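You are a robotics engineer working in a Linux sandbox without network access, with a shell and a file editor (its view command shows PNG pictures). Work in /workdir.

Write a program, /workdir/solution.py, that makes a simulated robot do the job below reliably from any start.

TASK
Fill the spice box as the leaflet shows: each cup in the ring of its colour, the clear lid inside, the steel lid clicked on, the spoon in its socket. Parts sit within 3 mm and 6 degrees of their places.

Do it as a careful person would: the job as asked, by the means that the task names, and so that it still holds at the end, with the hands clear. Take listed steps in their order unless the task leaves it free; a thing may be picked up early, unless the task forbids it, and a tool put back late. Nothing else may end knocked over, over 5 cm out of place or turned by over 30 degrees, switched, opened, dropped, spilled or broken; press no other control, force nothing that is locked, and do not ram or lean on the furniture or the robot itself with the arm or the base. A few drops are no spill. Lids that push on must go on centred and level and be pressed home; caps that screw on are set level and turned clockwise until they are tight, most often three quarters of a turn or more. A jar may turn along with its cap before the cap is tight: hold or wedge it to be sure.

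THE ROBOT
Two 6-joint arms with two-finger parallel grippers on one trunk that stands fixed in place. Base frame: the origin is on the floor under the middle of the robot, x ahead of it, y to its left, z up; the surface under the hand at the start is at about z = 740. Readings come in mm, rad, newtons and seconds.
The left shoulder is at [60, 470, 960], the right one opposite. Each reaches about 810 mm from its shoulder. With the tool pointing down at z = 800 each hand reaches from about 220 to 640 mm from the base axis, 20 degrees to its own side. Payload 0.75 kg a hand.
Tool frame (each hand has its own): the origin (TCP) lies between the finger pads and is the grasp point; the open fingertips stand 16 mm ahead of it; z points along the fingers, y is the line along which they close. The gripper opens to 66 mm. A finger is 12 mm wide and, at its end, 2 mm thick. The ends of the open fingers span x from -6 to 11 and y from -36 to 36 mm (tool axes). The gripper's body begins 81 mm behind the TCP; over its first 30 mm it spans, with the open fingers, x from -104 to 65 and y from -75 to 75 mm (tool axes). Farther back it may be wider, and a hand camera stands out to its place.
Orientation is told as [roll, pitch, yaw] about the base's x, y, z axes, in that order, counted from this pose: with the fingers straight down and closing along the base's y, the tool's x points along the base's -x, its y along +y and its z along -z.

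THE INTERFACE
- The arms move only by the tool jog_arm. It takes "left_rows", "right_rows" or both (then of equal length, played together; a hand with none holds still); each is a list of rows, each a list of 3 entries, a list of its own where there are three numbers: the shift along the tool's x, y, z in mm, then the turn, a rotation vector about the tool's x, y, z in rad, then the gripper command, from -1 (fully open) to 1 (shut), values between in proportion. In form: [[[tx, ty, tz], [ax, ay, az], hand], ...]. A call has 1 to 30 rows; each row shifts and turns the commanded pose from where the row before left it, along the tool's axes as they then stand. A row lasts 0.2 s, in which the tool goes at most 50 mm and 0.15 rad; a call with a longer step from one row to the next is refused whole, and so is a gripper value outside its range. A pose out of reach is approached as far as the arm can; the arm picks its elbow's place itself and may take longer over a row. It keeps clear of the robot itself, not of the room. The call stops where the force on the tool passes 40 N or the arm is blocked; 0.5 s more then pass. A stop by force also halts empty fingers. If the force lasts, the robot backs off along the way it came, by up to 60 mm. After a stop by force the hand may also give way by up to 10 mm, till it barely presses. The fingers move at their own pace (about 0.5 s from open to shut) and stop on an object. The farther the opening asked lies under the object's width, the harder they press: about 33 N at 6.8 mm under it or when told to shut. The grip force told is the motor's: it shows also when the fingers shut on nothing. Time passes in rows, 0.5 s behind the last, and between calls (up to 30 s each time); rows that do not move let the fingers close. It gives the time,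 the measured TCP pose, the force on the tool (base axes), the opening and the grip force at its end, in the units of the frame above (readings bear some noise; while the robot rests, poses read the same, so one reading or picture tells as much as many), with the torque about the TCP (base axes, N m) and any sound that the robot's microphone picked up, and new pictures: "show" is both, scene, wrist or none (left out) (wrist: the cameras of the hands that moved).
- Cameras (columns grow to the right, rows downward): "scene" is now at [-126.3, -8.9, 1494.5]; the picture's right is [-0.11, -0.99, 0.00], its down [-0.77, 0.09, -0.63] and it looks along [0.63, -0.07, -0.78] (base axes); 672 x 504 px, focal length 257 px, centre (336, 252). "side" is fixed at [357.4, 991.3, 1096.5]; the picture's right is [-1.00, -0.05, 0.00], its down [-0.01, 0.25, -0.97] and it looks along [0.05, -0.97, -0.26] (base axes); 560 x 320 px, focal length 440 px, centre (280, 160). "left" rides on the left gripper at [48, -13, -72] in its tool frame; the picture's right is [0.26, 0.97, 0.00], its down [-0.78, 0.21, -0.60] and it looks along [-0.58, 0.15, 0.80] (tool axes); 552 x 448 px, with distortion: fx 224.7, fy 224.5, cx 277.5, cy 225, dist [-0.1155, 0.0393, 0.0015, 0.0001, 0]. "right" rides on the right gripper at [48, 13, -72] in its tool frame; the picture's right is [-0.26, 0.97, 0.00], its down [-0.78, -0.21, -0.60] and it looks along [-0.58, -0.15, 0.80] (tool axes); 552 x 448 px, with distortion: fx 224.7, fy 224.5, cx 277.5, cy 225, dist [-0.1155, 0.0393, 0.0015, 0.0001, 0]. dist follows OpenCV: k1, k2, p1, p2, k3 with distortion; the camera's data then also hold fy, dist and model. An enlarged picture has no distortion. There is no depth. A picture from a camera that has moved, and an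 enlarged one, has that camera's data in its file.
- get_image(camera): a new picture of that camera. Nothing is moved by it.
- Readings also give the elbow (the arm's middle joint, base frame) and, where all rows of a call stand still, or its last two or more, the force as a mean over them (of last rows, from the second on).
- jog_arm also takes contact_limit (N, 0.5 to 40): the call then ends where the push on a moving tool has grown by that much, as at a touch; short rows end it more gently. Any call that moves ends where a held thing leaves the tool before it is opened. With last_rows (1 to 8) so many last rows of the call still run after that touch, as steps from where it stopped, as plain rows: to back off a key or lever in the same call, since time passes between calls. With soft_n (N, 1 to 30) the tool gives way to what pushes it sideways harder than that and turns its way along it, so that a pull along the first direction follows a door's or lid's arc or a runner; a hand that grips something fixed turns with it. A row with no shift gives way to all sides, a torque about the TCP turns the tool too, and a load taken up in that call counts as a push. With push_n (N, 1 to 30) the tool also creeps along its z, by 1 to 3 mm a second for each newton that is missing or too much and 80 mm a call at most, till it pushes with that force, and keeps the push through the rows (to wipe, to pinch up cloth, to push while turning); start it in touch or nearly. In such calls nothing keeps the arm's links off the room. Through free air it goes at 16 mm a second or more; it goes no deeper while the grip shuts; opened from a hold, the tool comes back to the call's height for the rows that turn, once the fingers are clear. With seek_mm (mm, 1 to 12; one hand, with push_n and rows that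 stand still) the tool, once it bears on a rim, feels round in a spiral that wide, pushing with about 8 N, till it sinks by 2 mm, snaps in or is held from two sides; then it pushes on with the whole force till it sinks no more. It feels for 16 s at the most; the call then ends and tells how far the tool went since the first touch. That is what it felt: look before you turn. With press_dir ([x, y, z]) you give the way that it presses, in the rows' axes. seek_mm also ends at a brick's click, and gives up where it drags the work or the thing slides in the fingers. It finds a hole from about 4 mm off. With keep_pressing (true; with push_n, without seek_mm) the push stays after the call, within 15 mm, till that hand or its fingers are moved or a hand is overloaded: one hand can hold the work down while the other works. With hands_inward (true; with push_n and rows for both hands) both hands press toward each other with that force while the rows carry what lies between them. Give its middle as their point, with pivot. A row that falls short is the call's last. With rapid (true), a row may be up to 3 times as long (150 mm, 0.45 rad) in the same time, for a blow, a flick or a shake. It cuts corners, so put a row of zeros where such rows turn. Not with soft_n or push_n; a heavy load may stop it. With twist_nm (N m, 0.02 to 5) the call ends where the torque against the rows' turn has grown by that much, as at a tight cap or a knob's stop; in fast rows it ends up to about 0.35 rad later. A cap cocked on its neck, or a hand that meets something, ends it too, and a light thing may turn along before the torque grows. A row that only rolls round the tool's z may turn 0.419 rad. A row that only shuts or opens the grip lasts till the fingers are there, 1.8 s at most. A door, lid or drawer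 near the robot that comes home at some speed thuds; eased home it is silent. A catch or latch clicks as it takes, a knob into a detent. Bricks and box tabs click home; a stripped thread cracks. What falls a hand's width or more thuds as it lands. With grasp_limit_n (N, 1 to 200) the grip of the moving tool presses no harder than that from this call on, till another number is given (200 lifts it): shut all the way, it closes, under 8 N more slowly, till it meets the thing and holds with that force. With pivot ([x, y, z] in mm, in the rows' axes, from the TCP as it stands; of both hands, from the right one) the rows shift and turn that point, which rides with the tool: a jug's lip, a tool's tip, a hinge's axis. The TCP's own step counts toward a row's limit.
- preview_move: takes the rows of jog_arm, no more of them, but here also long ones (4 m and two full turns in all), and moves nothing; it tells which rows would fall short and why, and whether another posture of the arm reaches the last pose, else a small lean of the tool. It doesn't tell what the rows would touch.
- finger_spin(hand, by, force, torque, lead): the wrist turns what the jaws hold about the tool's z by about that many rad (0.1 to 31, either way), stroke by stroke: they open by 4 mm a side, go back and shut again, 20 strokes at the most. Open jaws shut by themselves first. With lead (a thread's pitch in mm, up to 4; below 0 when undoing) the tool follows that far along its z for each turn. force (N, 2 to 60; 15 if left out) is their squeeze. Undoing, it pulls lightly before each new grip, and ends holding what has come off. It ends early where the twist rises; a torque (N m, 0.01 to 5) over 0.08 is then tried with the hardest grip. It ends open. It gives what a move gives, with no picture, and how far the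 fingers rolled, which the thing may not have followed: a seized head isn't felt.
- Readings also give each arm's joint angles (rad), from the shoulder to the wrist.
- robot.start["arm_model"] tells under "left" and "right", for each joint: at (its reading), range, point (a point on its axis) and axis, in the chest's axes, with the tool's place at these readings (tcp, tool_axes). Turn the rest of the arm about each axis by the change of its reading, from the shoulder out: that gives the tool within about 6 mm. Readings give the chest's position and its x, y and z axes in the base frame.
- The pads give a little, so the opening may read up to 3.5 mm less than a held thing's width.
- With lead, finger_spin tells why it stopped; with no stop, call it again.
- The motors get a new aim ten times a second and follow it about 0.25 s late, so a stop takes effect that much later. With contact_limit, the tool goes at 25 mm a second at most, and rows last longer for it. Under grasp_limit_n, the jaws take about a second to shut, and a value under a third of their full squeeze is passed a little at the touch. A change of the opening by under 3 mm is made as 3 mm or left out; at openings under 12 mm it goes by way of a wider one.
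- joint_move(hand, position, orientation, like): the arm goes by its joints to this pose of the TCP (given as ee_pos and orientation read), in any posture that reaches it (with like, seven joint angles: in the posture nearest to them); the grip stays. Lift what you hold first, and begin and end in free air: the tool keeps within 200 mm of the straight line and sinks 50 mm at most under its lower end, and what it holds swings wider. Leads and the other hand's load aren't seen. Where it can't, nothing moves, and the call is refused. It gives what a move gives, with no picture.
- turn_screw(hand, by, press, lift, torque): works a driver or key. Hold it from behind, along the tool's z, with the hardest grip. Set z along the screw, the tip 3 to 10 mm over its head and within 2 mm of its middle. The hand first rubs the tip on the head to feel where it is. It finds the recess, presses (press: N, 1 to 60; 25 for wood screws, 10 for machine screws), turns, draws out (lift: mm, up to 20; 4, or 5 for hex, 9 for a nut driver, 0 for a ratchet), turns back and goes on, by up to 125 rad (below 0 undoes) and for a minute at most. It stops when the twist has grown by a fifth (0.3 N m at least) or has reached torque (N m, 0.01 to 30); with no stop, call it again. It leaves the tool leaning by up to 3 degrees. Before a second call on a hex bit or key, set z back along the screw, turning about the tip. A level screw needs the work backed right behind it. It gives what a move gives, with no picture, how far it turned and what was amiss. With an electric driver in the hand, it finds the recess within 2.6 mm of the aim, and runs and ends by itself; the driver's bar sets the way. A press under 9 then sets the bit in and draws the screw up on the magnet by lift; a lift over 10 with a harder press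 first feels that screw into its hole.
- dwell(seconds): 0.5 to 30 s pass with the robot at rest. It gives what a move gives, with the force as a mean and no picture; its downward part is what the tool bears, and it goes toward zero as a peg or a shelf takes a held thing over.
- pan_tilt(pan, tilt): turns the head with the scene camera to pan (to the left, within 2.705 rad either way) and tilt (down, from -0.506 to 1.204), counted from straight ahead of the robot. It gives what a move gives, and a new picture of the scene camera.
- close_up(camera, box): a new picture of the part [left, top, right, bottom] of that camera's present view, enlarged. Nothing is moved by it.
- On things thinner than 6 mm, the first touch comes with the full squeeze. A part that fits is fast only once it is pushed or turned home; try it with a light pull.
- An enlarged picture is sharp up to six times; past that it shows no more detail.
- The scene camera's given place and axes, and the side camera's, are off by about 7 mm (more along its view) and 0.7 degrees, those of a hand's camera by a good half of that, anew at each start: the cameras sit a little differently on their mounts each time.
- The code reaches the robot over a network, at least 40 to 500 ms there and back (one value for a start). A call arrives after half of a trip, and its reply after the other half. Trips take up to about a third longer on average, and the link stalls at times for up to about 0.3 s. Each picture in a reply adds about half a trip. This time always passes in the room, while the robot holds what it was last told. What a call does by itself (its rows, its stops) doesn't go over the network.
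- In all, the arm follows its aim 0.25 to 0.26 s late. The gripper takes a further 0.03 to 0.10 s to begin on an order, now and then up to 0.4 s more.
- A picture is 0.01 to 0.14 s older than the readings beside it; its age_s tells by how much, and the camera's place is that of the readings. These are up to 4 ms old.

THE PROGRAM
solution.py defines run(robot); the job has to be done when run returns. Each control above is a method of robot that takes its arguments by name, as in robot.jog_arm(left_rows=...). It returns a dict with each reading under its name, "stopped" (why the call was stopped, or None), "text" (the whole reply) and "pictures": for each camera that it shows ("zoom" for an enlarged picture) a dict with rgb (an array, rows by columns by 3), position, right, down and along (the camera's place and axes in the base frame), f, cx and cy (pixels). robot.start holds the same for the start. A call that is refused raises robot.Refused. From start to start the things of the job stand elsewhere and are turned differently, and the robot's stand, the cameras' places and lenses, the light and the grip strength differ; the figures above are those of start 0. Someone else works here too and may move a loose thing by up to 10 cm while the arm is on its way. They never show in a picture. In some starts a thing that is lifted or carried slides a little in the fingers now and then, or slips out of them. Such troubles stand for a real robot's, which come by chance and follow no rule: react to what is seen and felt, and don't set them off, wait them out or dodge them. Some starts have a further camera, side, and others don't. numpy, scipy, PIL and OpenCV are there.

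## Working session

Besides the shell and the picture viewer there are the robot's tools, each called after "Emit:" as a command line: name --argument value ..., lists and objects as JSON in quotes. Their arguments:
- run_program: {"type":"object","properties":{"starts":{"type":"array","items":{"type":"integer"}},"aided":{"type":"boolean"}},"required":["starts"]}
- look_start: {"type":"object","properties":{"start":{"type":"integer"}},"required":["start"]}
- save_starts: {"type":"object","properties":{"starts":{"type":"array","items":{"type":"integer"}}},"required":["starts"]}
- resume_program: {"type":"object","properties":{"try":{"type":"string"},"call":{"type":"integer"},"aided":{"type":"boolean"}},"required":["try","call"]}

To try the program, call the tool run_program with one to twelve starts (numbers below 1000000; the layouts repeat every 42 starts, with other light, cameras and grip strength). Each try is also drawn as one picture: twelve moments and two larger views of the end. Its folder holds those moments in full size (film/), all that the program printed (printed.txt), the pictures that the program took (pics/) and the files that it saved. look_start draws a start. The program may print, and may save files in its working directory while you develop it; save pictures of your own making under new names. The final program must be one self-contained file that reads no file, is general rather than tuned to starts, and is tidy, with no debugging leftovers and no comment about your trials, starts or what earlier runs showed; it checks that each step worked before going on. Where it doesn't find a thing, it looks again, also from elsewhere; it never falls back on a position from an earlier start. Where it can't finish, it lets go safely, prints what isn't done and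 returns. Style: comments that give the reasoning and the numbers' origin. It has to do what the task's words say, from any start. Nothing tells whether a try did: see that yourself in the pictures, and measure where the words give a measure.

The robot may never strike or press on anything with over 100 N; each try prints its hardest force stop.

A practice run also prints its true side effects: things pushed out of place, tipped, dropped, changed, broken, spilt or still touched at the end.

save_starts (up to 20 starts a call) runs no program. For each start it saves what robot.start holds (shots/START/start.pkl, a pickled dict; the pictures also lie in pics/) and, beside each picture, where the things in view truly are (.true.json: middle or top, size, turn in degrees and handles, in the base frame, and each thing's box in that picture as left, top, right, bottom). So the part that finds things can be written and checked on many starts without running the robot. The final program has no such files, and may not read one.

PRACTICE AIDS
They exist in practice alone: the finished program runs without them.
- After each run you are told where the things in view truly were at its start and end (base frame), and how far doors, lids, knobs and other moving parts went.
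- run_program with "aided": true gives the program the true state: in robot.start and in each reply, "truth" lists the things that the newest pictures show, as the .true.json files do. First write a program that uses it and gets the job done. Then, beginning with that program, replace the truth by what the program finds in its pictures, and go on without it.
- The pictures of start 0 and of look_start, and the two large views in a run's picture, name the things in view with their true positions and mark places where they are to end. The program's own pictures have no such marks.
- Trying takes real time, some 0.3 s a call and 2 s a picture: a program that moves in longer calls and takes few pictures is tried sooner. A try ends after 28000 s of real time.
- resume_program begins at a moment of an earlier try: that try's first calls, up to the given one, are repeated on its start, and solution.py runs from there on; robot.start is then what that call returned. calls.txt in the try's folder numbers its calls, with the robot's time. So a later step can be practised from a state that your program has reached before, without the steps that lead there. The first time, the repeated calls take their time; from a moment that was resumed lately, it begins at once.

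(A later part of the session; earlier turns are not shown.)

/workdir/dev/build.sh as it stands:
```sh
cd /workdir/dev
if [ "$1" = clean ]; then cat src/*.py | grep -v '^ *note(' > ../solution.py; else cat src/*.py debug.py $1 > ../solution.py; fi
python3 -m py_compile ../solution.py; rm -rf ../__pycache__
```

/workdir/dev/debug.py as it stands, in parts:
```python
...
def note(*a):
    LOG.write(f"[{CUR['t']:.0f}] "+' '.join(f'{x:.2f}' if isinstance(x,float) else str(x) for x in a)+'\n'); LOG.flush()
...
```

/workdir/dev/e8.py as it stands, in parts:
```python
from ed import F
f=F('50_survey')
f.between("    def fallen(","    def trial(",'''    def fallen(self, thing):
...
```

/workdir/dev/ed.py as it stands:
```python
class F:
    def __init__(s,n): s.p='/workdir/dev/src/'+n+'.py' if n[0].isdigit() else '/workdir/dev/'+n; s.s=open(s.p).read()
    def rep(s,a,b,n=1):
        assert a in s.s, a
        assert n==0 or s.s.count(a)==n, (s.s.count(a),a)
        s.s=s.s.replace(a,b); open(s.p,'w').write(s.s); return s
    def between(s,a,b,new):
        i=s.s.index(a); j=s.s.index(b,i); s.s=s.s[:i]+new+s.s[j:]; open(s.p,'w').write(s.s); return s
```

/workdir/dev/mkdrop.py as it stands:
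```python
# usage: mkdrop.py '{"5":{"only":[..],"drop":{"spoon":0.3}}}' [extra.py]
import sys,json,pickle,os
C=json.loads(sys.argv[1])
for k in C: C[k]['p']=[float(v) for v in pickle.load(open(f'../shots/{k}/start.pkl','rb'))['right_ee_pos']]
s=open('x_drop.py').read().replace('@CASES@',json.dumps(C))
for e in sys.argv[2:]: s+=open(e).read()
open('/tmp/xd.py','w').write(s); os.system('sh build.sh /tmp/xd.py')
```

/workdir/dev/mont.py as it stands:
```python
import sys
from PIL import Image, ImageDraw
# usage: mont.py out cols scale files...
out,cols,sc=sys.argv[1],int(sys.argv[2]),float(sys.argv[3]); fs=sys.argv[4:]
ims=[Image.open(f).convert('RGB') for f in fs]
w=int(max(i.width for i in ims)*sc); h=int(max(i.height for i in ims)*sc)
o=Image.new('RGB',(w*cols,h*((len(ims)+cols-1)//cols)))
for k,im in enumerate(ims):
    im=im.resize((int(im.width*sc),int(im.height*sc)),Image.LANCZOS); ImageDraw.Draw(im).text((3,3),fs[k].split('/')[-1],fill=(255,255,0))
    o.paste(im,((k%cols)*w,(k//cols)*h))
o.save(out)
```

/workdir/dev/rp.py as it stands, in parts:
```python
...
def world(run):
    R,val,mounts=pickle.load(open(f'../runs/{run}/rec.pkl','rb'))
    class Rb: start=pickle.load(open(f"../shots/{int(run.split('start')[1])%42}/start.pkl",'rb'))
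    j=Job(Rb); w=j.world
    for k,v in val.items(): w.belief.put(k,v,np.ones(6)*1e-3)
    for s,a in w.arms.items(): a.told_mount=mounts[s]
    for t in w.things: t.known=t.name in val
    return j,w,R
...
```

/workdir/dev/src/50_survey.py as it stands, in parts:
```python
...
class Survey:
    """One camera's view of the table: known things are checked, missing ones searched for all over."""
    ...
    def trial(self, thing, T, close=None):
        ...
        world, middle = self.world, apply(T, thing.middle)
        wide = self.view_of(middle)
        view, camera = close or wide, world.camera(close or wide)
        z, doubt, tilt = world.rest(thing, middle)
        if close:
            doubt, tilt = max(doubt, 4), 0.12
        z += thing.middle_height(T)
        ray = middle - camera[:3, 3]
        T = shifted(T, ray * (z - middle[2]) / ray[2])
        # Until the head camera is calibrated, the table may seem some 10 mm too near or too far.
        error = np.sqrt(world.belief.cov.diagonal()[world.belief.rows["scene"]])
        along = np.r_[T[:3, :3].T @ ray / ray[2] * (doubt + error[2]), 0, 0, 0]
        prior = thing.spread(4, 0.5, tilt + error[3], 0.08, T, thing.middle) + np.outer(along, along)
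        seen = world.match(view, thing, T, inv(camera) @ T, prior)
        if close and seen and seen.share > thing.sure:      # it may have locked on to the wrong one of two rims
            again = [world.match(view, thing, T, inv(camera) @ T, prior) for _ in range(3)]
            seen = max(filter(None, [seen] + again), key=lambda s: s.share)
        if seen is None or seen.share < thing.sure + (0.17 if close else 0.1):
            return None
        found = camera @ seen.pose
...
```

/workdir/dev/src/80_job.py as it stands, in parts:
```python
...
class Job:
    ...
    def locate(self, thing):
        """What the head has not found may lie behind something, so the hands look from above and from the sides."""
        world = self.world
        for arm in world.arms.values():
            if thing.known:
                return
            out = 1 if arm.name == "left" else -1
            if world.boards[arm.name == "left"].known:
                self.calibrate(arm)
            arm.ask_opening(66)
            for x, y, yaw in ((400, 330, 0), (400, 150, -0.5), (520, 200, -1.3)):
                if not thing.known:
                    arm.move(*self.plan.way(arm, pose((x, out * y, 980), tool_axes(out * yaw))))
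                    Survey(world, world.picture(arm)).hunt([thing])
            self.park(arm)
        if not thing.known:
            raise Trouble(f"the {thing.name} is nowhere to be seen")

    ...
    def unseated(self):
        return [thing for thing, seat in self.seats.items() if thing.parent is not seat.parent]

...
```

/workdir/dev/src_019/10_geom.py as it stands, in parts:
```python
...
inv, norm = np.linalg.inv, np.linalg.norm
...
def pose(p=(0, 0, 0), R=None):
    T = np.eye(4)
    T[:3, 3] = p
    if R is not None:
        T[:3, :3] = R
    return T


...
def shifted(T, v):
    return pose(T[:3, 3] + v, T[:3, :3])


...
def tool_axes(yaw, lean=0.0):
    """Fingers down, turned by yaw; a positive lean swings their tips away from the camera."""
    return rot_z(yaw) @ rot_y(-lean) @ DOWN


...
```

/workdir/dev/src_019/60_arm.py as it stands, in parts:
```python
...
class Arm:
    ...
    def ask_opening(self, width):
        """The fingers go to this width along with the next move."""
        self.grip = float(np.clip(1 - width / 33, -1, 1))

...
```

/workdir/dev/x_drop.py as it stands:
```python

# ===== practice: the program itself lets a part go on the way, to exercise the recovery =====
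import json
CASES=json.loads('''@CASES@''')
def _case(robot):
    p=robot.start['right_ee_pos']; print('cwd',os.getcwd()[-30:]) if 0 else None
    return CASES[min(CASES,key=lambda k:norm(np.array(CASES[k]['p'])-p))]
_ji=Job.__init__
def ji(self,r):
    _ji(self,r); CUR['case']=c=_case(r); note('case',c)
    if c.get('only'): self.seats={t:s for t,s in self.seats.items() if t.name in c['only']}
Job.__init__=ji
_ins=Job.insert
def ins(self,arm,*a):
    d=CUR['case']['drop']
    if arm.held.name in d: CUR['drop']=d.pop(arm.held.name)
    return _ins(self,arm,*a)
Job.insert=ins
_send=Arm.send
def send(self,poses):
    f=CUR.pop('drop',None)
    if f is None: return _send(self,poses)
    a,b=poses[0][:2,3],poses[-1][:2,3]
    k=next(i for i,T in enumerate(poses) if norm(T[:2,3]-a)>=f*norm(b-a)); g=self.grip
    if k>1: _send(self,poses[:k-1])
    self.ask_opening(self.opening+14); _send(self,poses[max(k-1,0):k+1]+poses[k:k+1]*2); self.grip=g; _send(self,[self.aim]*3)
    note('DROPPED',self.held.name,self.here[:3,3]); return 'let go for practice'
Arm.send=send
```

View /workdir/dev/m.png

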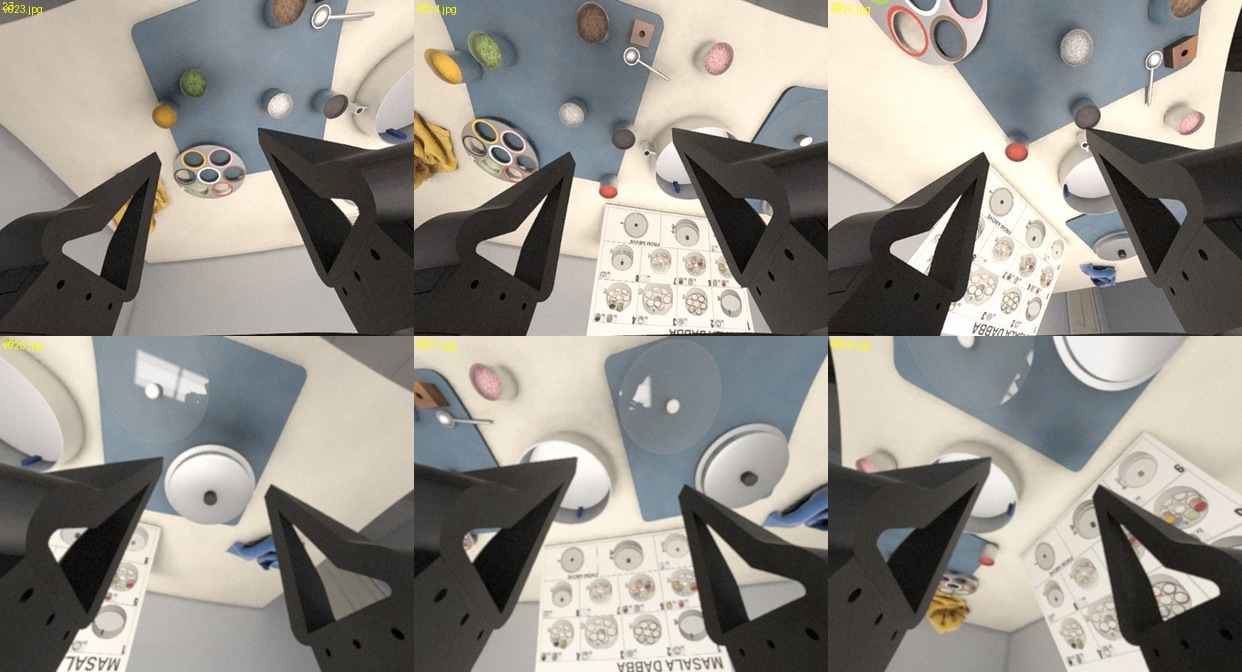

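```bash
cd /workdir/dev; python3 - <<'E'
from ed import F
f=F('50_survey')
f.rep('''        T = shifted(T, ray * (z - middle[2]) / ray[2])
''','''        T = shifted(T, ray * (z - middle[2]) / ray[2])
        if wide.arm and norm(ray) > 470:      # from farther off a cup is under 20 px wide in a hand's picture
            return None
''')
f=F('80_job')
f.rep('''            arm.ask_opening(66)
            for x, y, yaw in ((400, 330, 0), (400, 150, -0.5), (520, 200, -1.3)):
''','''            arm.ask_opening(0)      # shut fingers hide the least
            for x, y, yaw in ((350, 280, 0), (470, 130, -0.4), (520, 330, 0)):
''')
f.rep("pose((x, out * y, 980), tool_axes(out * yaw))","pose((x, out * y, 990), tool_axes(out * yaw, 0.1))")
f=F('x_drop.py')
f.rep('''    if c.get('only'): self.seats={t:s for t,s in self.seats.items() if t.name in c['only']}
''','''    if c.get('only'): self.unseated=lambda:[t for t in Job.unseated(self) if t.name in c['only']]
''')
f.s+='''
_tb=Survey.take_best
def tb(self,thing,how):
    if not self.wide.arm and thing.name in CUR['case'].get('blind',[]) and (thing.name in self.world.belief.value or thing is not self.world.spoon): return
    _tb(self,thing,how); note('hunt',self.wide.arm and self.wide.arm.name,thing.name,how.__name__,thing.known) if self.wide.arm or CUR.get('old') else 0
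Survey.take_best=tb
'''
f.rep('import json','import json')
E
python3 mkdrop.py '{"0":{"only":["spoon"],"drop":{"spoon":0.6}},"3":{"only":["spoon"],"drop":{"spoon":0.15}},"5":{"only":["spoon"],"drop":{"spoon":0.3}},"8":{"only":["spoon"],"drop":{"spoon":0.45}},"10":{"only":["spoon"],"drop":{"spoon":0.7},"blind":["spoon"]},"11":{"only":["spoon"],"drop":{"spoon":0.25}},"13":{"only":["spoon"],"drop":{"spoon":0.35}},"16":{"only":["spoon"],"drop":{"spoon":0.8}}}'
```

```text
(no output)
```

Emit:
run_program --starts '[0,3,5,8,10,11,13,16]' --aided true

```text
start 0: the program ran to its end; ended at 612 s after 213 calls; force stops 0; side effects: none; picture: runs/021_start0/film.png
truly, at the start (base frame, mm): spice box middle [490.0, 18.0, 768.0], turned -90.0 degrees; cup holder middle [533.0, -332.0, 759.0], turned -87.0 degrees; salt cup middle [401.0, -227.0, 770.0], turned -87.0 degrees; turmeric cup middle [309.0, -391.0, 770.0], turned -176.0 degrees; mustard seed cup middle [480.0, -190.0, 770.0], turned 95.0 degrees; fennel cup middle [394.0, -304.0, 770.0], turned -87.0 degrees; chilli powder cup middle [562.0, -145.0, 770.0], turned -87.0 degrees; cumin cup middle [390.0, -135.0, 770.0], turned -38.0 degrees; rock salt cup middle [300.0, -35.0, 761.0], turned -112.0 degrees; clear inner lid middle [373.0, 235.0, 759.0], turned -83.0 degrees; spice spoon middle [312.0, -151.0, 791.0], turned -87.0 degrees; spice box lid middle [505.0, 378.0, 774.0], turned -83.0 degrees; spice board middle [453.0, -270.0, 755.0], turned -87.0 degrees; lid board middle [442.0, 310.0, 744.0], turned -83.0 degrees
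truly, at the end (base frame, mm): spice box middle [490.0, 18.0, 768.0], turned -90.0 degrees; cup holder middle [532.0, -332.0, 759.0], turned -87.0 degrees; salt cup middle [401.0, -227.0, 770.0], turned -87.0 degrees; turmeric cup middle [309.0, -391.0, 770.0], turned -176.0 degrees; mustard seed cup middle [480.0, -191.0, 770.0], turned 95.0 degrees; fennel cup middle [394.0, -305.0, 770.0], turned -87.0 degrees; chilli powder cup middle [562.0, -145.0, 770.0], turned -87.0 degrees; cumin cup middle [389.0, -134.0, 770.0], turned -38.0 degrees; rock salt cup middle [300.0, -35.0, 761.0], turned -112.0 degrees; clear inner lid middle [373.0, 235.0, 759.0], turned -83.0 degrees; spice spoon middle [355.0, -182.0, 752.0], turned 103.0 degrees; spice box lid middle [505.0, 378.0, 774.0], turned -83.0 degrees; lid board middle [442.0, 310.0, 744.0], turned -83.0 degrees; spice board middle [453.0, -270.0, 755.0], turned -87.0 degrees; yellow t-shirt middle [633.0, -591.0, 772.0], its own corners (two of the hem, then the upper outer ends) [[554.0, -595.0, 741.0], [626.0, -587.0, 741.0], [682.0, -689.0, 741.0], [578.0, -514.0, 741.0]], the middle of its top edge [717.0, -614.0, 745.0], 21% lying open; blue napkin middle [642.0, 618.0, 765.0], its own corners [[600.0, 626.0, 741.0], [638.0, 728.0, 741.0], [592.0, 637.0, 789.0], [707.0, 494.0, 743.0]], 21% lying open
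[95] Trouble: let go for practice.
[209] Trouble: stopped in row 7 (right hand): the held thing left the tool.
[485] Trouble: the spoon is nowhere to be seen.
[555] Trouble: seen from near by, the spoon cannot be taken as planned.
[561] Trouble: no hand can bring the spoon nearer to its place.
[561] Trouble: no hand can bring the spoon nearer to its place.
[561] Trouble: no hand can bring the spoon nearer to its place.
[561] Trouble: no hand can bring the spoon nearer to its place.
[561] Trouble: no hand can bring the spoon nearer to its place.
[561] Not in place: spoon.
[561] END hold365y3 salt273 fenn392 must203 chil243 turm408 rock147 cumi200 clea238 stee350 spoo176y-167t90

start 3: the program ran to its end; ended at 128 s after 63 calls; force stops 0; side effects: none; picture: runs/021_start3/film.png
truly, at the start (base frame, mm): spice box middle [490.0, -32.0, 768.0], turned -90.0 degrees; cup holder middle [553.0, -416.0, 759.0], turned -49.0 degrees; salt cup middle [402.0, -285.0, 770.0], turned -93.0 degrees; turmeric cup middle [340.0, -457.0, 770.0], turned 146.0 degrees; mustard seed cup middle [293.0, -93.0, 761.0], turned -62.0 degrees; fennel cup middle [387.0, -374.0, 770.0], turned -142.0 degrees; chilli powder cup middle [586.0, -234.0, 770.0], turned 62.0 degrees; cumin cup middle [289.0, -281.0, 770.0], turned 142.0 degrees; rock salt cup middle [497.0, -237.0, 770.0], turned 98.0 degrees; clear inner lid middle [362.0, 187.0, 759.0], turned -92.0 degrees; spice spoon middle [322.0, -201.0, 791.0], turned -93.0 degrees; spice box lid middle [514.0, 308.0, 774.0], turned -92.0 degrees; spice board middle [450.0, -333.0, 755.0], turned -93.0 degrees; lid board middle [442.0, 250.0, 744.0], turned -92.0 degrees
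truly, at the end (base frame, mm): spice box middle [490.0, -32.0, 768.0], turned -90.0 degrees; cup holder middle [553.0, -416.0, 759.0], turned -49.0 degrees; salt cup middle [402.0, -285.0, 770.0], turned -93.0 degrees; turmeric cup middle [340.0, -457.0, 770.0], turned 146.0 degrees; mustard seed cup middle [293.0, -93.0, 761.0], turned -62.0 degrees; fennel cup middle [387.0, -374.0, 770.0], turned -142.0 degrees; chilli powder cup middle [586.0, -234.0, 770.0], turned 62.0 degrees; cumin cup middle [289.0, -281.0, 770.0], turned 142.0 degrees; rock salt cup middle [497.0, -237.0, 770.0], turned 98.0 degrees; clear inner lid middle [362.0, 187.0, 759.0], turned -92.0 degrees; spice spoon middle [490.0, -124.0, 792.0], turned -90.0 degrees; spice box lid middle [514.0, 308.0, 774.0], turned -92.0 degrees; spice board middle [450.0, -333.0, 755.0], turned -93.0 degrees; lid board middle [442.0, 250.0, 744.0], turned -92.0 degrees; blue napkin middle [642.0, 568.0, 765.0], its own corners [[600.0, 576.0, 741.0], [638.0, 678.0, 741.0], [592.0, 587.0, 789.0], [707.0, 444.0, 743.0]], 21% lying open; yellow t-shirt middle [633.0, -641.0, 772.0], its own corners (two of the hem, then the upper outer ends) [[554.0, -645.0, 741.0], [626.0, -637.0, 741.0], [682.0, -739.0, 741.0], [578.0, -564.0, 741.0]], the middle of its top edge [717.0, -664.0, 745.0], 21% lying open
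[72] Trouble: let go for practice.
[125] The spice box is filled and closed, and the spoon is in its socket.
[125] END hold402y41 salt280 fenn412 must250 chil288 turm410 rock198 cumi328 clea246 stee330 spoo1y0

start 5: the program ran to its end; ended at 223 s after 91 calls; force stops 0; side effects: none; picture: runs/021_start5/film.png
truly, at the start (base frame, mm): spice box middle [473.0, 74.0, 768.0], turned -89.0 degrees; cup holder middle [575.0, -291.0, 756.0], turned 169.0 degrees; salt cup middle [400.0, -170.0, 770.0], turned -90.0 degrees; turmeric cup middle [293.0, -321.0, 770.0], turned -130.0 degrees; mustard seed cup middle [480.0, -95.0, 770.0], turned -90.0 degrees; fennel cup middle [423.0, -318.0, 770.0], turned 78.0 degrees; chilli powder cup middle [599.0, -74.0, 770.0], turned 115.0 degrees; cumin cup middle [322.0, -154.0, 770.0], turned -15.0 degrees; rock salt cup middle [298.0, 33.0, 761.0], turned 85.0 degrees; clear inner lid middle [354.0, 285.0, 759.0], turned -91.0 degrees; spice spoon middle [314.0, -90.0, 791.0], turned -90.0 degrees; spice box lid middle [505.0, 408.0, 774.0], turned -91.0 degrees; spice board middle [450.0, -215.0, 755.0], turned -90.0 degrees; lid board middle [433.0, 349.0, 744.0], turned -91.0 degrees
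truly, at the end (base frame, mm): spice box middle [473.0, 74.0, 768.0], turned -89.0 degrees; cup holder middle [575.0, -291.0, 756.0], turned 169.0 degrees; salt cup middle [400.0, -170.0, 770.0], turned -90.0 degrees; turmeric cup middle [293.0, -321.0, 770.0], turned -130.0 degrees; mustard seed cup middle [480.0, -95.0, 770.0], turned -90.0 degrees; fennel cup middle [423.0, -318.0, 770.0], turned 78.0 degrees; chilli powder cup middle [599.0, -74.0, 770.0], turned 115.0 degrees; cumin cup middle [322.0, -154.0, 770.0], turned -15.0 degrees; rock salt cup middle [298.0, 33.0, 761.0], turned 85.0 degrees; clear inner lid middle [354.0, 285.0, 759.0], turned -91.0 degrees; spice spoon middle [313.0, -82.0, 774.0], turned -101.0 degrees; spice box lid middle [505.0, 408.0, 774.0], turned -91.0 degrees; lid board middle [433.0, 349.0, 744.0], turned -91.0 degrees; yellow t-shirt middle [633.0, -541.0, 772.0], its own corners (two of the hem, then the upper outer ends) [[554.0, -545.0, 741.0], [626.0, -537.0, 741.0], [682.0, -639.0, 741.0], [578.0, -464.0, 741.0]], the middle of its top edge [717.0, -564.0, 745.0], 21% lying open; spice board middle [450.0, -215.0, 755.0], turned -90.0 degrees; blue napkin middle [642.0, 668.0, 765.0], its own corners [[600.0, 676.0, 741.0], [638.0, 778.0, 741.0], [592.0, 687.0, 789.0], [707.0, 544.0, 743.0]], 21% lying open
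[83] Trouble: let go for practice.
[117] Trouble: the spoon has its hollow on the other side.
[141] Trouble: the fingers shut to 0 mm on the spoon.
[160] Trouble: the spoon has its hollow on the other side.
[179] Trouble: the spoon has its hollow on the other side.
[185] Trouble: no hand can bring the spoon nearer to its place.
[185] Trouble: no hand can bring the spoon nearer to its place.
[185] Trouble: no hand can bring the spoon nearer to its place.
[185] Trouble: no hand can bring the spoon nearer to its place.
[185] Not in place: spoon.
[185] END hold392y-102t5 salt267 fenn445 must160 chil252 turm396 rock129 cumi287 clea234 stee325 spoo174y-12t90

start 8: the program ran to its end; ended at 2166 s after 613 calls; force stops 1, the hardest at 52 N; side effects: none; picture: runs/021_start8/film.png
truly, at the start (base frame, mm): spice box middle [490.0, 18.0, 768.0], turned -90.0 degrees; cup holder middle [581.0, -369.0, 755.0], turned -159.0 degrees; salt cup middle [448.0, -218.0, 770.0], turned -161.0 degrees; turmeric cup middle [420.0, -405.0, 770.0], turned 105.0 degrees; mustard seed cup middle [469.0, -126.0, 770.0], turned -47.0 degrees; fennel cup middle [384.0, -343.0, 770.0], turned -94.0 degrees; chilli powder cup middle [600.0, -126.0, 770.0], turned 143.0 degrees; cumin cup middle [324.0, -201.0, 770.0], turned -75.0 degrees; rock salt cup middle [315.0, -27.0, 761.0], turned -118.0 degrees; clear inner lid middle [386.0, 233.0, 759.0], turned -84.0 degrees; spice spoon middle [315.0, -140.0, 791.0], turned -90.0 degrees; spice box lid middle [520.0, 374.0, 774.0], turned -84.0 degrees; spice board middle [450.0, -265.0, 755.0], turned -90.0 degrees; lid board middle [456.0, 306.0, 744.0], turned -84.0 degrees
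truly, at the end (base frame, mm): spice box middle [490.0, 18.0, 768.0], turned -90.0 degrees; cup holder middle [581.0, -370.0, 755.0], turned -158.0 degrees; salt cup middle [447.0, -219.0, 770.0], turned -161.0 degrees; turmeric cup middle [420.0, -407.0, 770.0], turned 105.0 degrees; mustard seed cup middle [467.0, -127.0, 770.0], turned -46.0 degrees; fennel cup middle [384.0, -345.0, 770.0], turned -94.0 degrees; chilli powder cup middle [598.0, -127.0, 770.0], turned 144.0 degrees; cumin cup middle [323.0, -203.0, 770.0], turned -75.0 degrees; rock salt cup middle [315.0, -27.0, 761.0], turned -118.0 degrees; clear inner lid middle [386.0, 233.0, 759.0], turned -84.0 degrees; spice spoon middle [296.0, -616.0, 743.0], turned 114.0 degrees; spice box lid middle [520.0, 374.0, 774.0], turned -84.0 degrees; lid board middle [456.0, 306.0, 744.0], turned -84.0 degrees; spice board middle [449.0, -266.0, 755.0], turned -90.0 degrees; yellow t-shirt middle [633.0, -591.0, 772.0], its own corners (two of the hem, then the upper outer ends) [[554.0, -595.0, 741.0], [626.0, -587.0, 741.0], [682.0, -689.0, 741.0], [578.0, -514.0, 741.0]], the middle of its top edge [717.0, -614.0, 745.0], 21% lying open; blue napkin middle [642.0, 618.0, 765.0], its own corners [[600.0, 626.0, 741.0], [638.0, 728.0, 741.0], [592.0, 637.0, 789.0], [707.0, 494.0, 743.0]], 21% lying open
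[81] Trouble: let go for practice.
[209] Trouble: the fingers shut to 20 mm on the spoon.
[532] Trouble: the spoon is nowhere to be seen.
[807] Trouble: the spoon is nowhere to be seen.
[1086] Trouble: the spoon is nowhere to be seen.
[1353] Trouble: the spoon is nowhere to be seen.
[1627] Trouble: the spoon is nowhere to be seen.
[1901] Trouble: the spoon is nowhere to be seen.
[2162] Trouble: the spoon is nowhere to be seen.
[2166] Not in place: spoon.
[2166] END hold411y-68t4 salt254 fenn433 must148 chil240 turm388 rock130 cumi288 clea231 stee347 spoo576y-156t90

start 10: the program ran to its end; ended at 98 s after 35 calls; force stops 0; side effects: none; picture: runs/021_start10/film.png
truly, at the start (base frame, mm): spice box middle [484.0, 30.0, 768.0], turned -91.0 degrees; cup holder middle [538.0, -340.0, 759.0], turned 84.0 degrees; salt cup middle [386.0, -224.0, 770.0], turned -87.0 degrees; turmeric cup middle [304.0, -378.0, 770.0], turned -66.0 degrees; mustard seed cup middle [424.0, -149.0, 770.0], turned -65.0 degrees; fennel cup middle [380.0, -302.0, 770.0], turned -87.0 degrees; chilli powder cup middle [578.0, -192.0, 770.0], turned 109.0 degrees; cumin cup middle [304.0, -49.0, 761.0], turned 125.0 degrees; rock salt cup middle [338.0, -162.0, 770.0], turned 12.0 degrees; clear inner lid middle [364.0, 254.0, 759.0], turned -91.0 degrees; spice spoon middle [297.0, -149.0, 791.0], turned -87.0 degrees; spice box lid middle [514.0, 378.0, 774.0], turned -91.0 degrees; spice board middle [438.0, -267.0, 755.0], turned -87.0 degrees; lid board middle [443.0, 319.0, 744.0], turned -91.0 degrees
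truly, at the end (base frame, mm): spice box middle [484.0, 30.0, 768.0], turned -91.0 degrees; cup holder middle [538.0, -340.0, 759.0], turned 84.0 degrees; salt cup middle [386.0, -224.0, 770.0], turned -87.0 degrees; turmeric cup middle [304.0, -378.0, 770.0], turned -66.0 degrees; mustard seed cup middle [424.0, -149.0, 770.0], turned -65.0 degrees; fennel cup middle [380.0, -302.0, 770.0], turned -87.0 degrees; chilli powder cup middle [578.0, -192.0, 770.0], turned 109.0 degrees; cumin cup middle [304.0, -49.0, 761.0], turned 125.0 degrees; rock salt cup middle [338.0, -162.0, 770.0], turned 12.0 degrees; clear inner lid middle [364.0, 254.0, 759.0], turned -91.0 degrees; spice spoon middle [297.0, -149.0, 791.0], turned -87.0 degrees; spice box lid middle [514.0, 378.0, 774.0], turned -91.0 degrees; lid board middle [443.0, 319.0, 744.0], turned -91.0 degrees; spice board middle [438.0, -267.0, 755.0], turned -87.0 degrees; yellow t-shirt middle [633.0, -590.0, 772.0], its own corners (two of the hem, then the upper outer ends) [[554.0, -595.0, 741.0], [626.0, -587.0, 741.0], [682.0, -689.0, 741.0], [579.0, -513.0, 741.0]], the middle of its top edge [717.0, -613.0, 745.0], 21% lying open; blue napkin middle [641.0, 618.0, 765.0], its own corners [[600.0, 626.0, 741.0], [638.0, 728.0, 741.0], [592.0, 637.0, 789.0], [707.0, 494.0, 743.0]], 21% lying open
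[98] most recent call last):
  File "solution.py", line 2007, in run
    try: _run(Spy(robot))
         ~~~~^^^^^^^
[98] END hold387y175 salt285 fenn402 must196 chil305 turm407 rock203 cumi179 clea246 stee339 spoo204y4

start 11: the program ran to its end; ended at 152 s after 65 calls; force stops 0; side effects: none; picture: runs/021_start11/film.png
truly, at the start (base frame, mm): spice box middle [490.0, 18.0, 768.0], turned -90.0 degrees; cup holder middle [533.0, -338.0, 759.0], turned -92.0 degrees; salt cup middle [410.0, -223.0, 770.0], turned -92.0 degrees; turmeric cup middle [310.0, -312.0, 770.0], turned -92.0 degrees; mustard seed cup middle [476.0, -189.0, 770.0], turned -120.0 degrees; fennel cup middle [398.0, -300.0, 770.0], turned -92.0 degrees; chilli powder cup middle [582.0, -212.0, 770.0], turned -163.0 degrees; cumin cup middle [347.0, -199.0, 770.0], turned -96.0 degrees; rock salt cup middle [282.0, -67.0, 761.0], turned -70.0 degrees; clear inner lid middle [355.0, 230.0, 759.0], turned -89.0 degrees; spice spoon middle [328.0, -140.0, 791.0], turned -92.0 degrees; spice box lid middle [502.0, 358.0, 774.0], turned -89.0 degrees; spice board middle [459.0, -270.0, 755.0], turned -92.0 degrees; lid board middle [433.0, 297.0, 744.0], turned -89.0 degrees
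truly, at the end (base frame, mm): spice box middle [490.0, 18.0, 768.0], turned -90.0 degrees; cup holder middle [533.0, -338.0, 759.0], turned -92.0 degrees; salt cup middle [410.0, -223.0, 770.0], turned -92.0 degrees; turmeric cup middle [310.0, -312.0, 770.0], turned -92.0 degrees; mustard seed cup middle [475.0, -189.0, 770.0], turned -120.0 degrees; fennel cup middle [397.0, -300.0, 770.0], turned -92.0 degrees; chilli powder cup middle [582.0, -212.0, 770.0], turned -163.0 degrees; cumin cup middle [347.0, -199.0, 770.0], turned -96.0 degrees; rock salt cup middle [282.0, -67.0, 761.0], turned -70.0 degrees; clear inner lid middle [355.0, 230.0, 759.0], turned -89.0 degrees; spice spoon middle [489.0, -76.0, 792.0], turned -90.0 degrees; spice box lid middle [502.0, 358.0, 774.0], turned -89.0 degrees; lid board middle [433.0, 297.0, 744.0], turned -89.0 degrees; spice board middle [458.0, -270.0, 755.0], turned -92.0 degrees; yellow t-shirt middle [633.0, -591.0, 772.0], its own corners (two of the hem, then the upper outer ends) [[554.0, -595.0, 741.0], [626.0, -587.0, 741.0], [682.0, -689.0, 741.0], [578.0, -514.0, 741.0]], the middle of its top edge [717.0, -614.0, 745.0], 21% lying open; blue napkin middle [642.0, 618.0, 765.0], its own corners [[600.0, 626.0, 741.0], [638.0, 728.0, 741.0], [592.0, 637.0, 789.0], [707.0, 494.0, 743.0]], 21% lying open
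[75] Trouble: let go for practice.
[145] The spice box is filled and closed, and the spoon is in its socket.
[145] END hold372y-2 salt266 fenn386 must202 chil313 turm339 rock174 cumi275 clea244 stee330 spoo1y0t3

start 13: the program ran to its end; ended at 2007 s after 639 calls; force stops 0; side effects: dabba spoon on the floor; picture: runs/021_start13/film.png
truly, at the start (base frame, mm): spice box middle [498.0, -78.0, 768.0], turned -96.0 degrees; cup holder middle [516.0, -433.0, 759.0], turned -90.0 degrees; salt cup middle [388.0, -323.0, 770.0], turned -90.0 degrees; turmeric cup middle [309.0, -406.0, 770.0], turned -89.0 degrees; mustard seed cup middle [465.0, -307.0, 770.0], turned 16.0 degrees; fennel cup middle [379.0, -400.0, 770.0], turned -90.0 degrees; chilli powder cup middle [553.0, -232.0, 770.0], turned 0.0 degrees; cumin cup middle [289.0, -160.0, 761.0], turned -58.0 degrees; rock salt cup middle [288.0, -332.0, 770.0], turned -39.0 degrees; clear inner lid middle [378.0, 157.0, 759.0], turned -94.0 degrees; spice spoon middle [303.0, -243.0, 791.0], turned -90.0 degrees; spice box lid middle [534.0, 272.0, 774.0], turned -94.0 degrees; lid board middle [460.0, 217.0, 744.0], turned -94.0 degrees; spice board middle [439.0, -368.0, 755.0], turned -90.0 degrees
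truly, at the end (base frame, mm): spice box middle [498.0, -78.0, 768.0], turned -96.0 degrees; cup holder middle [516.0, -433.0, 759.0], turned -90.0 degrees; salt cup middle [388.0, -323.0, 770.0], turned -90.0 degrees; turmeric cup middle [309.0, -406.0, 770.0], turned -89.0 degrees; mustard seed cup middle [465.0, -307.0, 770.0], turned 16.0 degrees; fennel cup middle [379.0, -400.0, 770.0], turned -90.0 degrees; chilli powder cup middle [553.0, -232.0, 770.0], turned 0.0 degrees; cumin cup middle [289.0, -160.0, 761.0], turned -58.0 degrees; rock salt cup middle [288.0, -332.0, 770.0], turned -39.0 degrees; clear inner lid middle [378.0, 157.0, 759.0], turned -94.0 degrees; spice spoon middle [48.0, -260.0, 3.0], turned 128.0 degrees; spice box lid middle [534.0, 272.0, 774.0], turned -94.0 degrees; spice board middle [439.0, -368.0, 755.0], turned -90.0 degrees; blue napkin middle [642.0, 518.0, 765.0], its own corners [[600.0, 526.0, 741.0], [638.0, 628.0, 741.0], [592.0, 537.0, 789.0], [707.0, 394.0, 743.0]], 21% lying open; yellow t-shirt middle [633.0, -691.0, 772.0], its own corners (two of the hem, then the upper outer ends) [[554.0, -695.0, 741.0], [626.0, -687.0, 741.0], [682.0, -789.0, 741.0], [578.0, -614.0, 741.0]], the middle of its top edge [717.0, -714.0, 745.0], 21% lying open; lid board middle [460.0, 217.0, 744.0], turned -94.0 degrees
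[70] Trouble: let go for practice.
[338] Trouble: the spoon is nowhere to be seen.
[590] Trouble: the spoon is nowhere to be seen.
[826] Trouble: the spoon is nowhere to be seen.
[1072] Trouble: the spoon is nowhere to be seen.
[1310] Trouble: the spoon is nowhere to be seen.
[1536] Trouble: the spoon is nowhere to be seen.
[1776] Trouble: the spoon is nowhere to be seen.
[2004] Trouble: the spoon is nowhere to be seen.
[2006] Not in place: spoon.
[2006] END hold368y6 salt281 fenn397 must224 chil228 turm340 rock292 cumi209 clea256 stee341 spoo907y-136t90

start 16: the program ran to its end; ended at 271 s after 137 calls; force stops 0; side effects: none; picture: runs/021_start16/film.png
truly, at the start (base frame, mm): spice box middle [590.0, 18.0, 768.0], turned -90.0 degrees; cup holder middle [638.0, -370.0, 756.0], turned 86.0 degrees; salt cup middle [495.0, -219.0, 770.0], turned -90.0 degrees; turmeric cup middle [411.0, -402.0, 770.0], turned 74.0 degrees; mustard seed cup middle [416.0, -216.0, 770.0], turned -177.0 degrees; fennel cup middle [485.0, -296.0, 770.0], turned -90.0 degrees; chilli powder cup middle [659.0, -143.0, 770.0], turned -90.0 degrees; cumin cup middle [592.0, -204.0, 770.0], turned -180.0 degrees; rock salt cup middle [560.0, -143.0, 770.0], turned -162.0 degrees; clear inner lid middle [472.0, 251.0, 759.0], turned -96.0 degrees; spice spoon middle [409.0, -140.0, 791.0], turned -90.0 degrees; spice box lid middle [633.0, 360.0, 774.0], turned -96.0 degrees; spice board middle [545.0, -264.0, 755.0], turned -90.0 degrees; lid board middle [557.0, 308.0, 744.0], turned -96.0 degrees
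truly, at the end (base frame, mm): spice box middle [590.0, 18.0, 768.0], turned -90.0 degrees; cup holder middle [639.0, -370.0, 756.0], turned 86.0 degrees; salt cup middle [495.0, -219.0, 770.0], turned -90.0 degrees; turmeric cup middle [411.0, -401.0, 770.0], turned 74.0 degrees; mustard seed cup middle [416.0, -215.0, 770.0], turned -177.0 degrees; fennel cup middle [486.0, -296.0, 770.0], turned -90.0 degrees; chilli powder cup middle [660.0, -143.0, 770.0], turned -90.0 degrees; cumin cup middle [592.0, -203.0, 770.0], turned -180.0 degrees; rock salt cup middle [561.0, -142.0, 770.0], turned -162.0 degrees; clear inner lid middle [472.0, 251.0, 759.0], turned -96.0 degrees; spice spoon middle [413.0, -141.0, 791.0], turned 54.0 degrees; spice box lid middle [633.0, 360.0, 774.0], turned -96.0 degrees; lid board middle [557.0, 308.0, 744.0], turned -96.0 degrees; spice board middle [546.0, -264.0, 755.0], turned -90.0 degrees; yellow t-shirt middle [733.0, -590.0, 772.0], its own corners (two of the hem, then the upper outer ends) [[654.0, -595.0, 741.0], [726.0, -587.0, 741.0], [782.0, -689.0, 741.0], [679.0, -513.0, 741.0]], the middle of its top edge [817.0, -613.0, 745.0], 21% lying open
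[66] Trouble: the fingers shut to 0 mm on the spoon.
[90] Trouble: the fingers shut to 0 mm on the spoon.
[112] Trouble: the right hand does not see the spoon where it should be.
[130] Trouble: the right hand does not see the spoon where it should be.
[160] Trouble: let go for practice.
[253] Trouble: no hand can bring the spoon nearer to its place.
[253] Trouble: no hand can bring the spoon nearer to its place.
[253] Trouble: no hand can bring the spoon nearer to its place.
[253] Trouble: no hand can bring the spoon nearer to its place.
[253] Not in place: spoon.
[253] END hold404y176t5 salt267 fenn386 must312 chil240 turm416 rock146 cumi267 clea253 stee334 spoo189y144t7
```

```bash
cd /workdir/runs; tail -12 021_start10/log.txt | cut -c1-170 | head -9; echo; grep -v "find\|board\| holder\| box " 021_start16/log.txt | cut -c1-170 | sed -n 4,62p
```

```text
  File "solution.py", line 1829, in advance
    if self.slides[thing] < 3 and (target := self.homeward()) is not None:
                                             ~~~~~~~~~~~~~^^
  File "solution.py", line 1808, in homeward
    astray, goal = here - self.box_home, self.goals(world.spoon)[0]
                   ~~~~~^~~~~~~~~~~~~~~
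TypeError: unsupported operand type(s) for -: 'float' and 'NoneType'

[98] END hold387y175 salt285 fenn402 must196 chil305 turm407 rock203 cumi179 clea246 stee339 spoo204y4

[4] > calibrate right call 7
[45] v6 r steel lid unseen
[45] v6 r clear lid unseen
[48] v7 r steel lid  True 0.61  28 [-4.3  0.2 -0.7 -0.1  0.1  0.6] T[633 360 774]e[-1 -6  0]
[48] v7 r clear lid unseen
[54] v8 r steel lid unseen
[54] v8 r clear lid unseen
[59] v9 r spoon block  True 0.60/0.67  38 [-0.4  0.4 -0.2  0.7  0.  -0.1] 
[59] hollow None 0.62
[59] v10 r spoon  True 0.47/0.57 MOVED 34 [-1.1 -0.5  0.5 -4.3 11.7 -3.6] T[ 409 -140  791]e[ 5 -7 -1]y-3@0t11/0
[62] hollow 0.45 0.39
[62] v11 r spoon  True 0.61/0.56  58 [-0.9 -0.6  0.6  0.9  4.2 -3. ] T[ 409 -140  791]e[ 7 -9 -2]y-5@0t14/0
[66] Trouble: the fingers shut to 0 mm on the spoon.
[66] > recover call 23
[74] v15 s spoon  True 0.63/0.85 MOVED 87 [  2.6   1.4  -3.    2.8 -12.    1.7] T[ 409 -139  791]e[  2 -10  -1]y-4@0t3/1
[74] plan spoon 17.29 right 37.00
[74] > pick spoon call 30
[84] v16 r spoon block  True 0.60/0.64  36 [-2.   0.9 -0.2 -0.2  0.1  0.4] 
[84] hollow 0.63 0.51
[84] v17 r spoon  True 0.37/0.69 MOVED 40 [ 0.3 -1.8  1.   0.1 10.5  2.2] T[ 409 -139  791]e[  7 -11  -2]y-1@0t11/1
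[86] hollow 0.30 0.55
[86] v18 r spoon  True 0.50/0.25  60 [-2.6 -0.9  0.2  1.1  5.9  0.2] T[ 409 -139  791]e[  9 -12  -2]y-1@0t16/1
[90] Trouble: the fingers shut to 0 mm on the spoon.
[90] > recover call 38
[100] v22 s spoon  True 0.62/0.85 MOVED 87 [  3.4   1.4  -2.8   0.1 -14.2  -1.8] T[ 409 -139  791]e[  2 -13  -1]y-3@0t3/1
[100] survey
[100] plan spoon 17.31 right 37.00
[100] > pick spoon call 45
[110] v23 r spoon block  True 0.66/0.67  34 [-1.7  1.3  0.1  0.2  0.1  1. ] 
[110] hollow 0.66 0.55
[110] v24 r spoon  True 0.37/0.69 MOVED 28 [-1.6  1.   1.1  2.7 12.4  1.3] T[ 409 -139  791]e[  8 -14  -3]y-2@0t14/1
[112] hollow 0.26 0.56
[112] v25 r spoon  False 0.44/0.29  81 [ 0.8  0.2  1.2  0.1 -5.  -2.2] T[ 409 -139  791]e[  8 -14  -3]y-2@0t14/1
[112] Trouble: the right hand does not see the spoon where it should be.
[112] > recover call 50
[120] survey
[120] plan spoon 18.54 right 37.00
[120] > pick spoon call 56
[130] v30 r spoon block  True 0.73/0.77  32 [ 1.   0.  -2.4  0.3 -0.2 -0.3] 
[130] hollow 0.46 0.59
[130] v31 r spoon  False 0.28/0.36  48 [-1.2 -1.3 -0.3  1.   1.   0.5] T[ 409 -139  791]e[  8 -14  -3]y-2@0t14/1
[130] Trouble: the right hand does not see the spoon where it should be.
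[130] > recover call 59
[137] v35 s spoon  True 0.71/0.83 MOVED 86 [  0.4   0.2  -1.6  -2.9 -10.6   0.5] T[ 409 -139  791]e[  3 -13  -2]y-1@0t4/1
[137] survey
[137] plan spoon 17.25 right 37.00
[137] > pick spoon call 64
[146] v36 r spoon block  True 0.64/0.72 MOVED 62 [-8.5 -0.6 -8.4 -0.5  0.3 -0.9] 
[146] hollow 0.67 0.29
[146] v37 r spoon  True 0.52/0.56  44 [-0.1 -0.3 -0.9 -0.1  1.7  2. ] T[ 409 -139  791]e[ -3 -14  -3]y-1@0t5/1
[149] hollow 0.73 0.65
[149] v38 r spoon  True 0.52/0.77 MOVED 80 [-2.4  2.9  1.4 -0.2 -5.1  2.5] T[ 409 -139  791]e[ -9 -10  -2]y1@0
[154] v40 r spoon unseen
[154] > insert right call 75
[160] DROPPED spoon [ 562.9 -103.8  886.1]
[160] Trouble: let go for practice.
[160] > recover call 78
[166] hunt None spoon standing False
[166] hunt None spoon fallen True
```

```bash
cd /workdir/runs; head -22 021_start10/log.txt | cut -c1-330 | grep -v unseen; cd ../dev; rm -f m.png; python3 mont.py m.png 3 0.8 ../runs/021_start16/v0{09,10,11,17,18}.jpg ../runs/021_start10/v002.jpg
```

```text
[0] case {'only': ['spoon'], 'drop': {'spoon': 0.7}, 'blind': ['spoon'], 'p': [356.0, -217.7, 1006.2]}
[4]   find chilli loose 0.84 0.84 [ 603.8 -245.8  741.5] 3.91
[4]   find chilli loose 0.84 0.84 [ 603.6 -245.7  741.6] 3.93
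[4]   find chilli loose 0.63 0.63 [ 604.1 -245.7  744.2] 91.62
[4]   find chilli loose 0.61 0.61 [ 600.2 -244.8  745.1] 86.47
[4]   find chilli loose 0.61 0.61 [ 599.7 -244.7  745.5] 86.52
[4]   find chilli loose 0.84 0.84 [ 602.9 -245.5  742.3] 3.91
[4]   find chilli loose 0.85 0.85 [ 603.4 -245.7  741.9] 3.92
[4]   find chilli loose 0.84 0.84 [ 603.2 -245.6  742. ] 3.90
[4]   find chilli loose 0.61 0.61 [ 599.9 -244.7  745.3] 86.60
[4]   find chilli loose 0.60 0.60 [ 597.9 -243.8  750.2] 87.08
[4]   find chilli loose 0.82 0.82 [ 599.7 -244.4  745.3] 3.87
[4] survey right board:[ 410 -315  740]y3 left board:? box:? holder:[ 555 -390  738]y174t4 steel lid:? clear lid:? spoon block:? salt:[ 388 -266  749] fennel:[ 385 -343  749] mustard:[ 420 -193  749] chilli:[ 588 -241  741]t4 turmeric:[ 320 -425  749] rock salt:[ 343 -206  749] cumin:[307 -98 740] spoon:?
[4] > calibrate right call 7
[43] v6 r holder  True 0.77  306 [-23.9  43.2   7.8   6.5   0.   -5.8] T[ 538 -340  759]e[  5 -40  -9]y-1@174t4/0
[43] v6 r right board  False 0.50  90 [ 2.7 -0.2 -3.6 -0.  -0.1 -0.2] T[ 438 -267  755]e[-37 -41   1]y-1@3
[46] v7 r holder  True 0.85  128 [ 2.7  3.7  6.6 -0.7 -0.3 -0.1] T[ 538 -340  759]e[ -2 -31 -11]y-1@174t3/0
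[46] v7 r right board  True 0.66  76 [ 5.6 -3.7 -6.5 -0.2 -0.1 -0.3] T[ 438 -267  755]e[-44 -35   1]y-1@3
[52] v8 r holder  True 0.58  390 [-5.8 -3.1 -6.1 -0.6  0.4 -0.1] T[ 538 -340  759]e[ -9 -25  -8]y-1@174
[52] v8 r right board  False 0.33  113 [ 1.7  2.2 -2.5  0.7  0.3 -0. ] T[ 438 -267  755]e[-48 -29   1]y-2@3
[55] hunt right left board standing False
[55] hunt right left board fallen False
```

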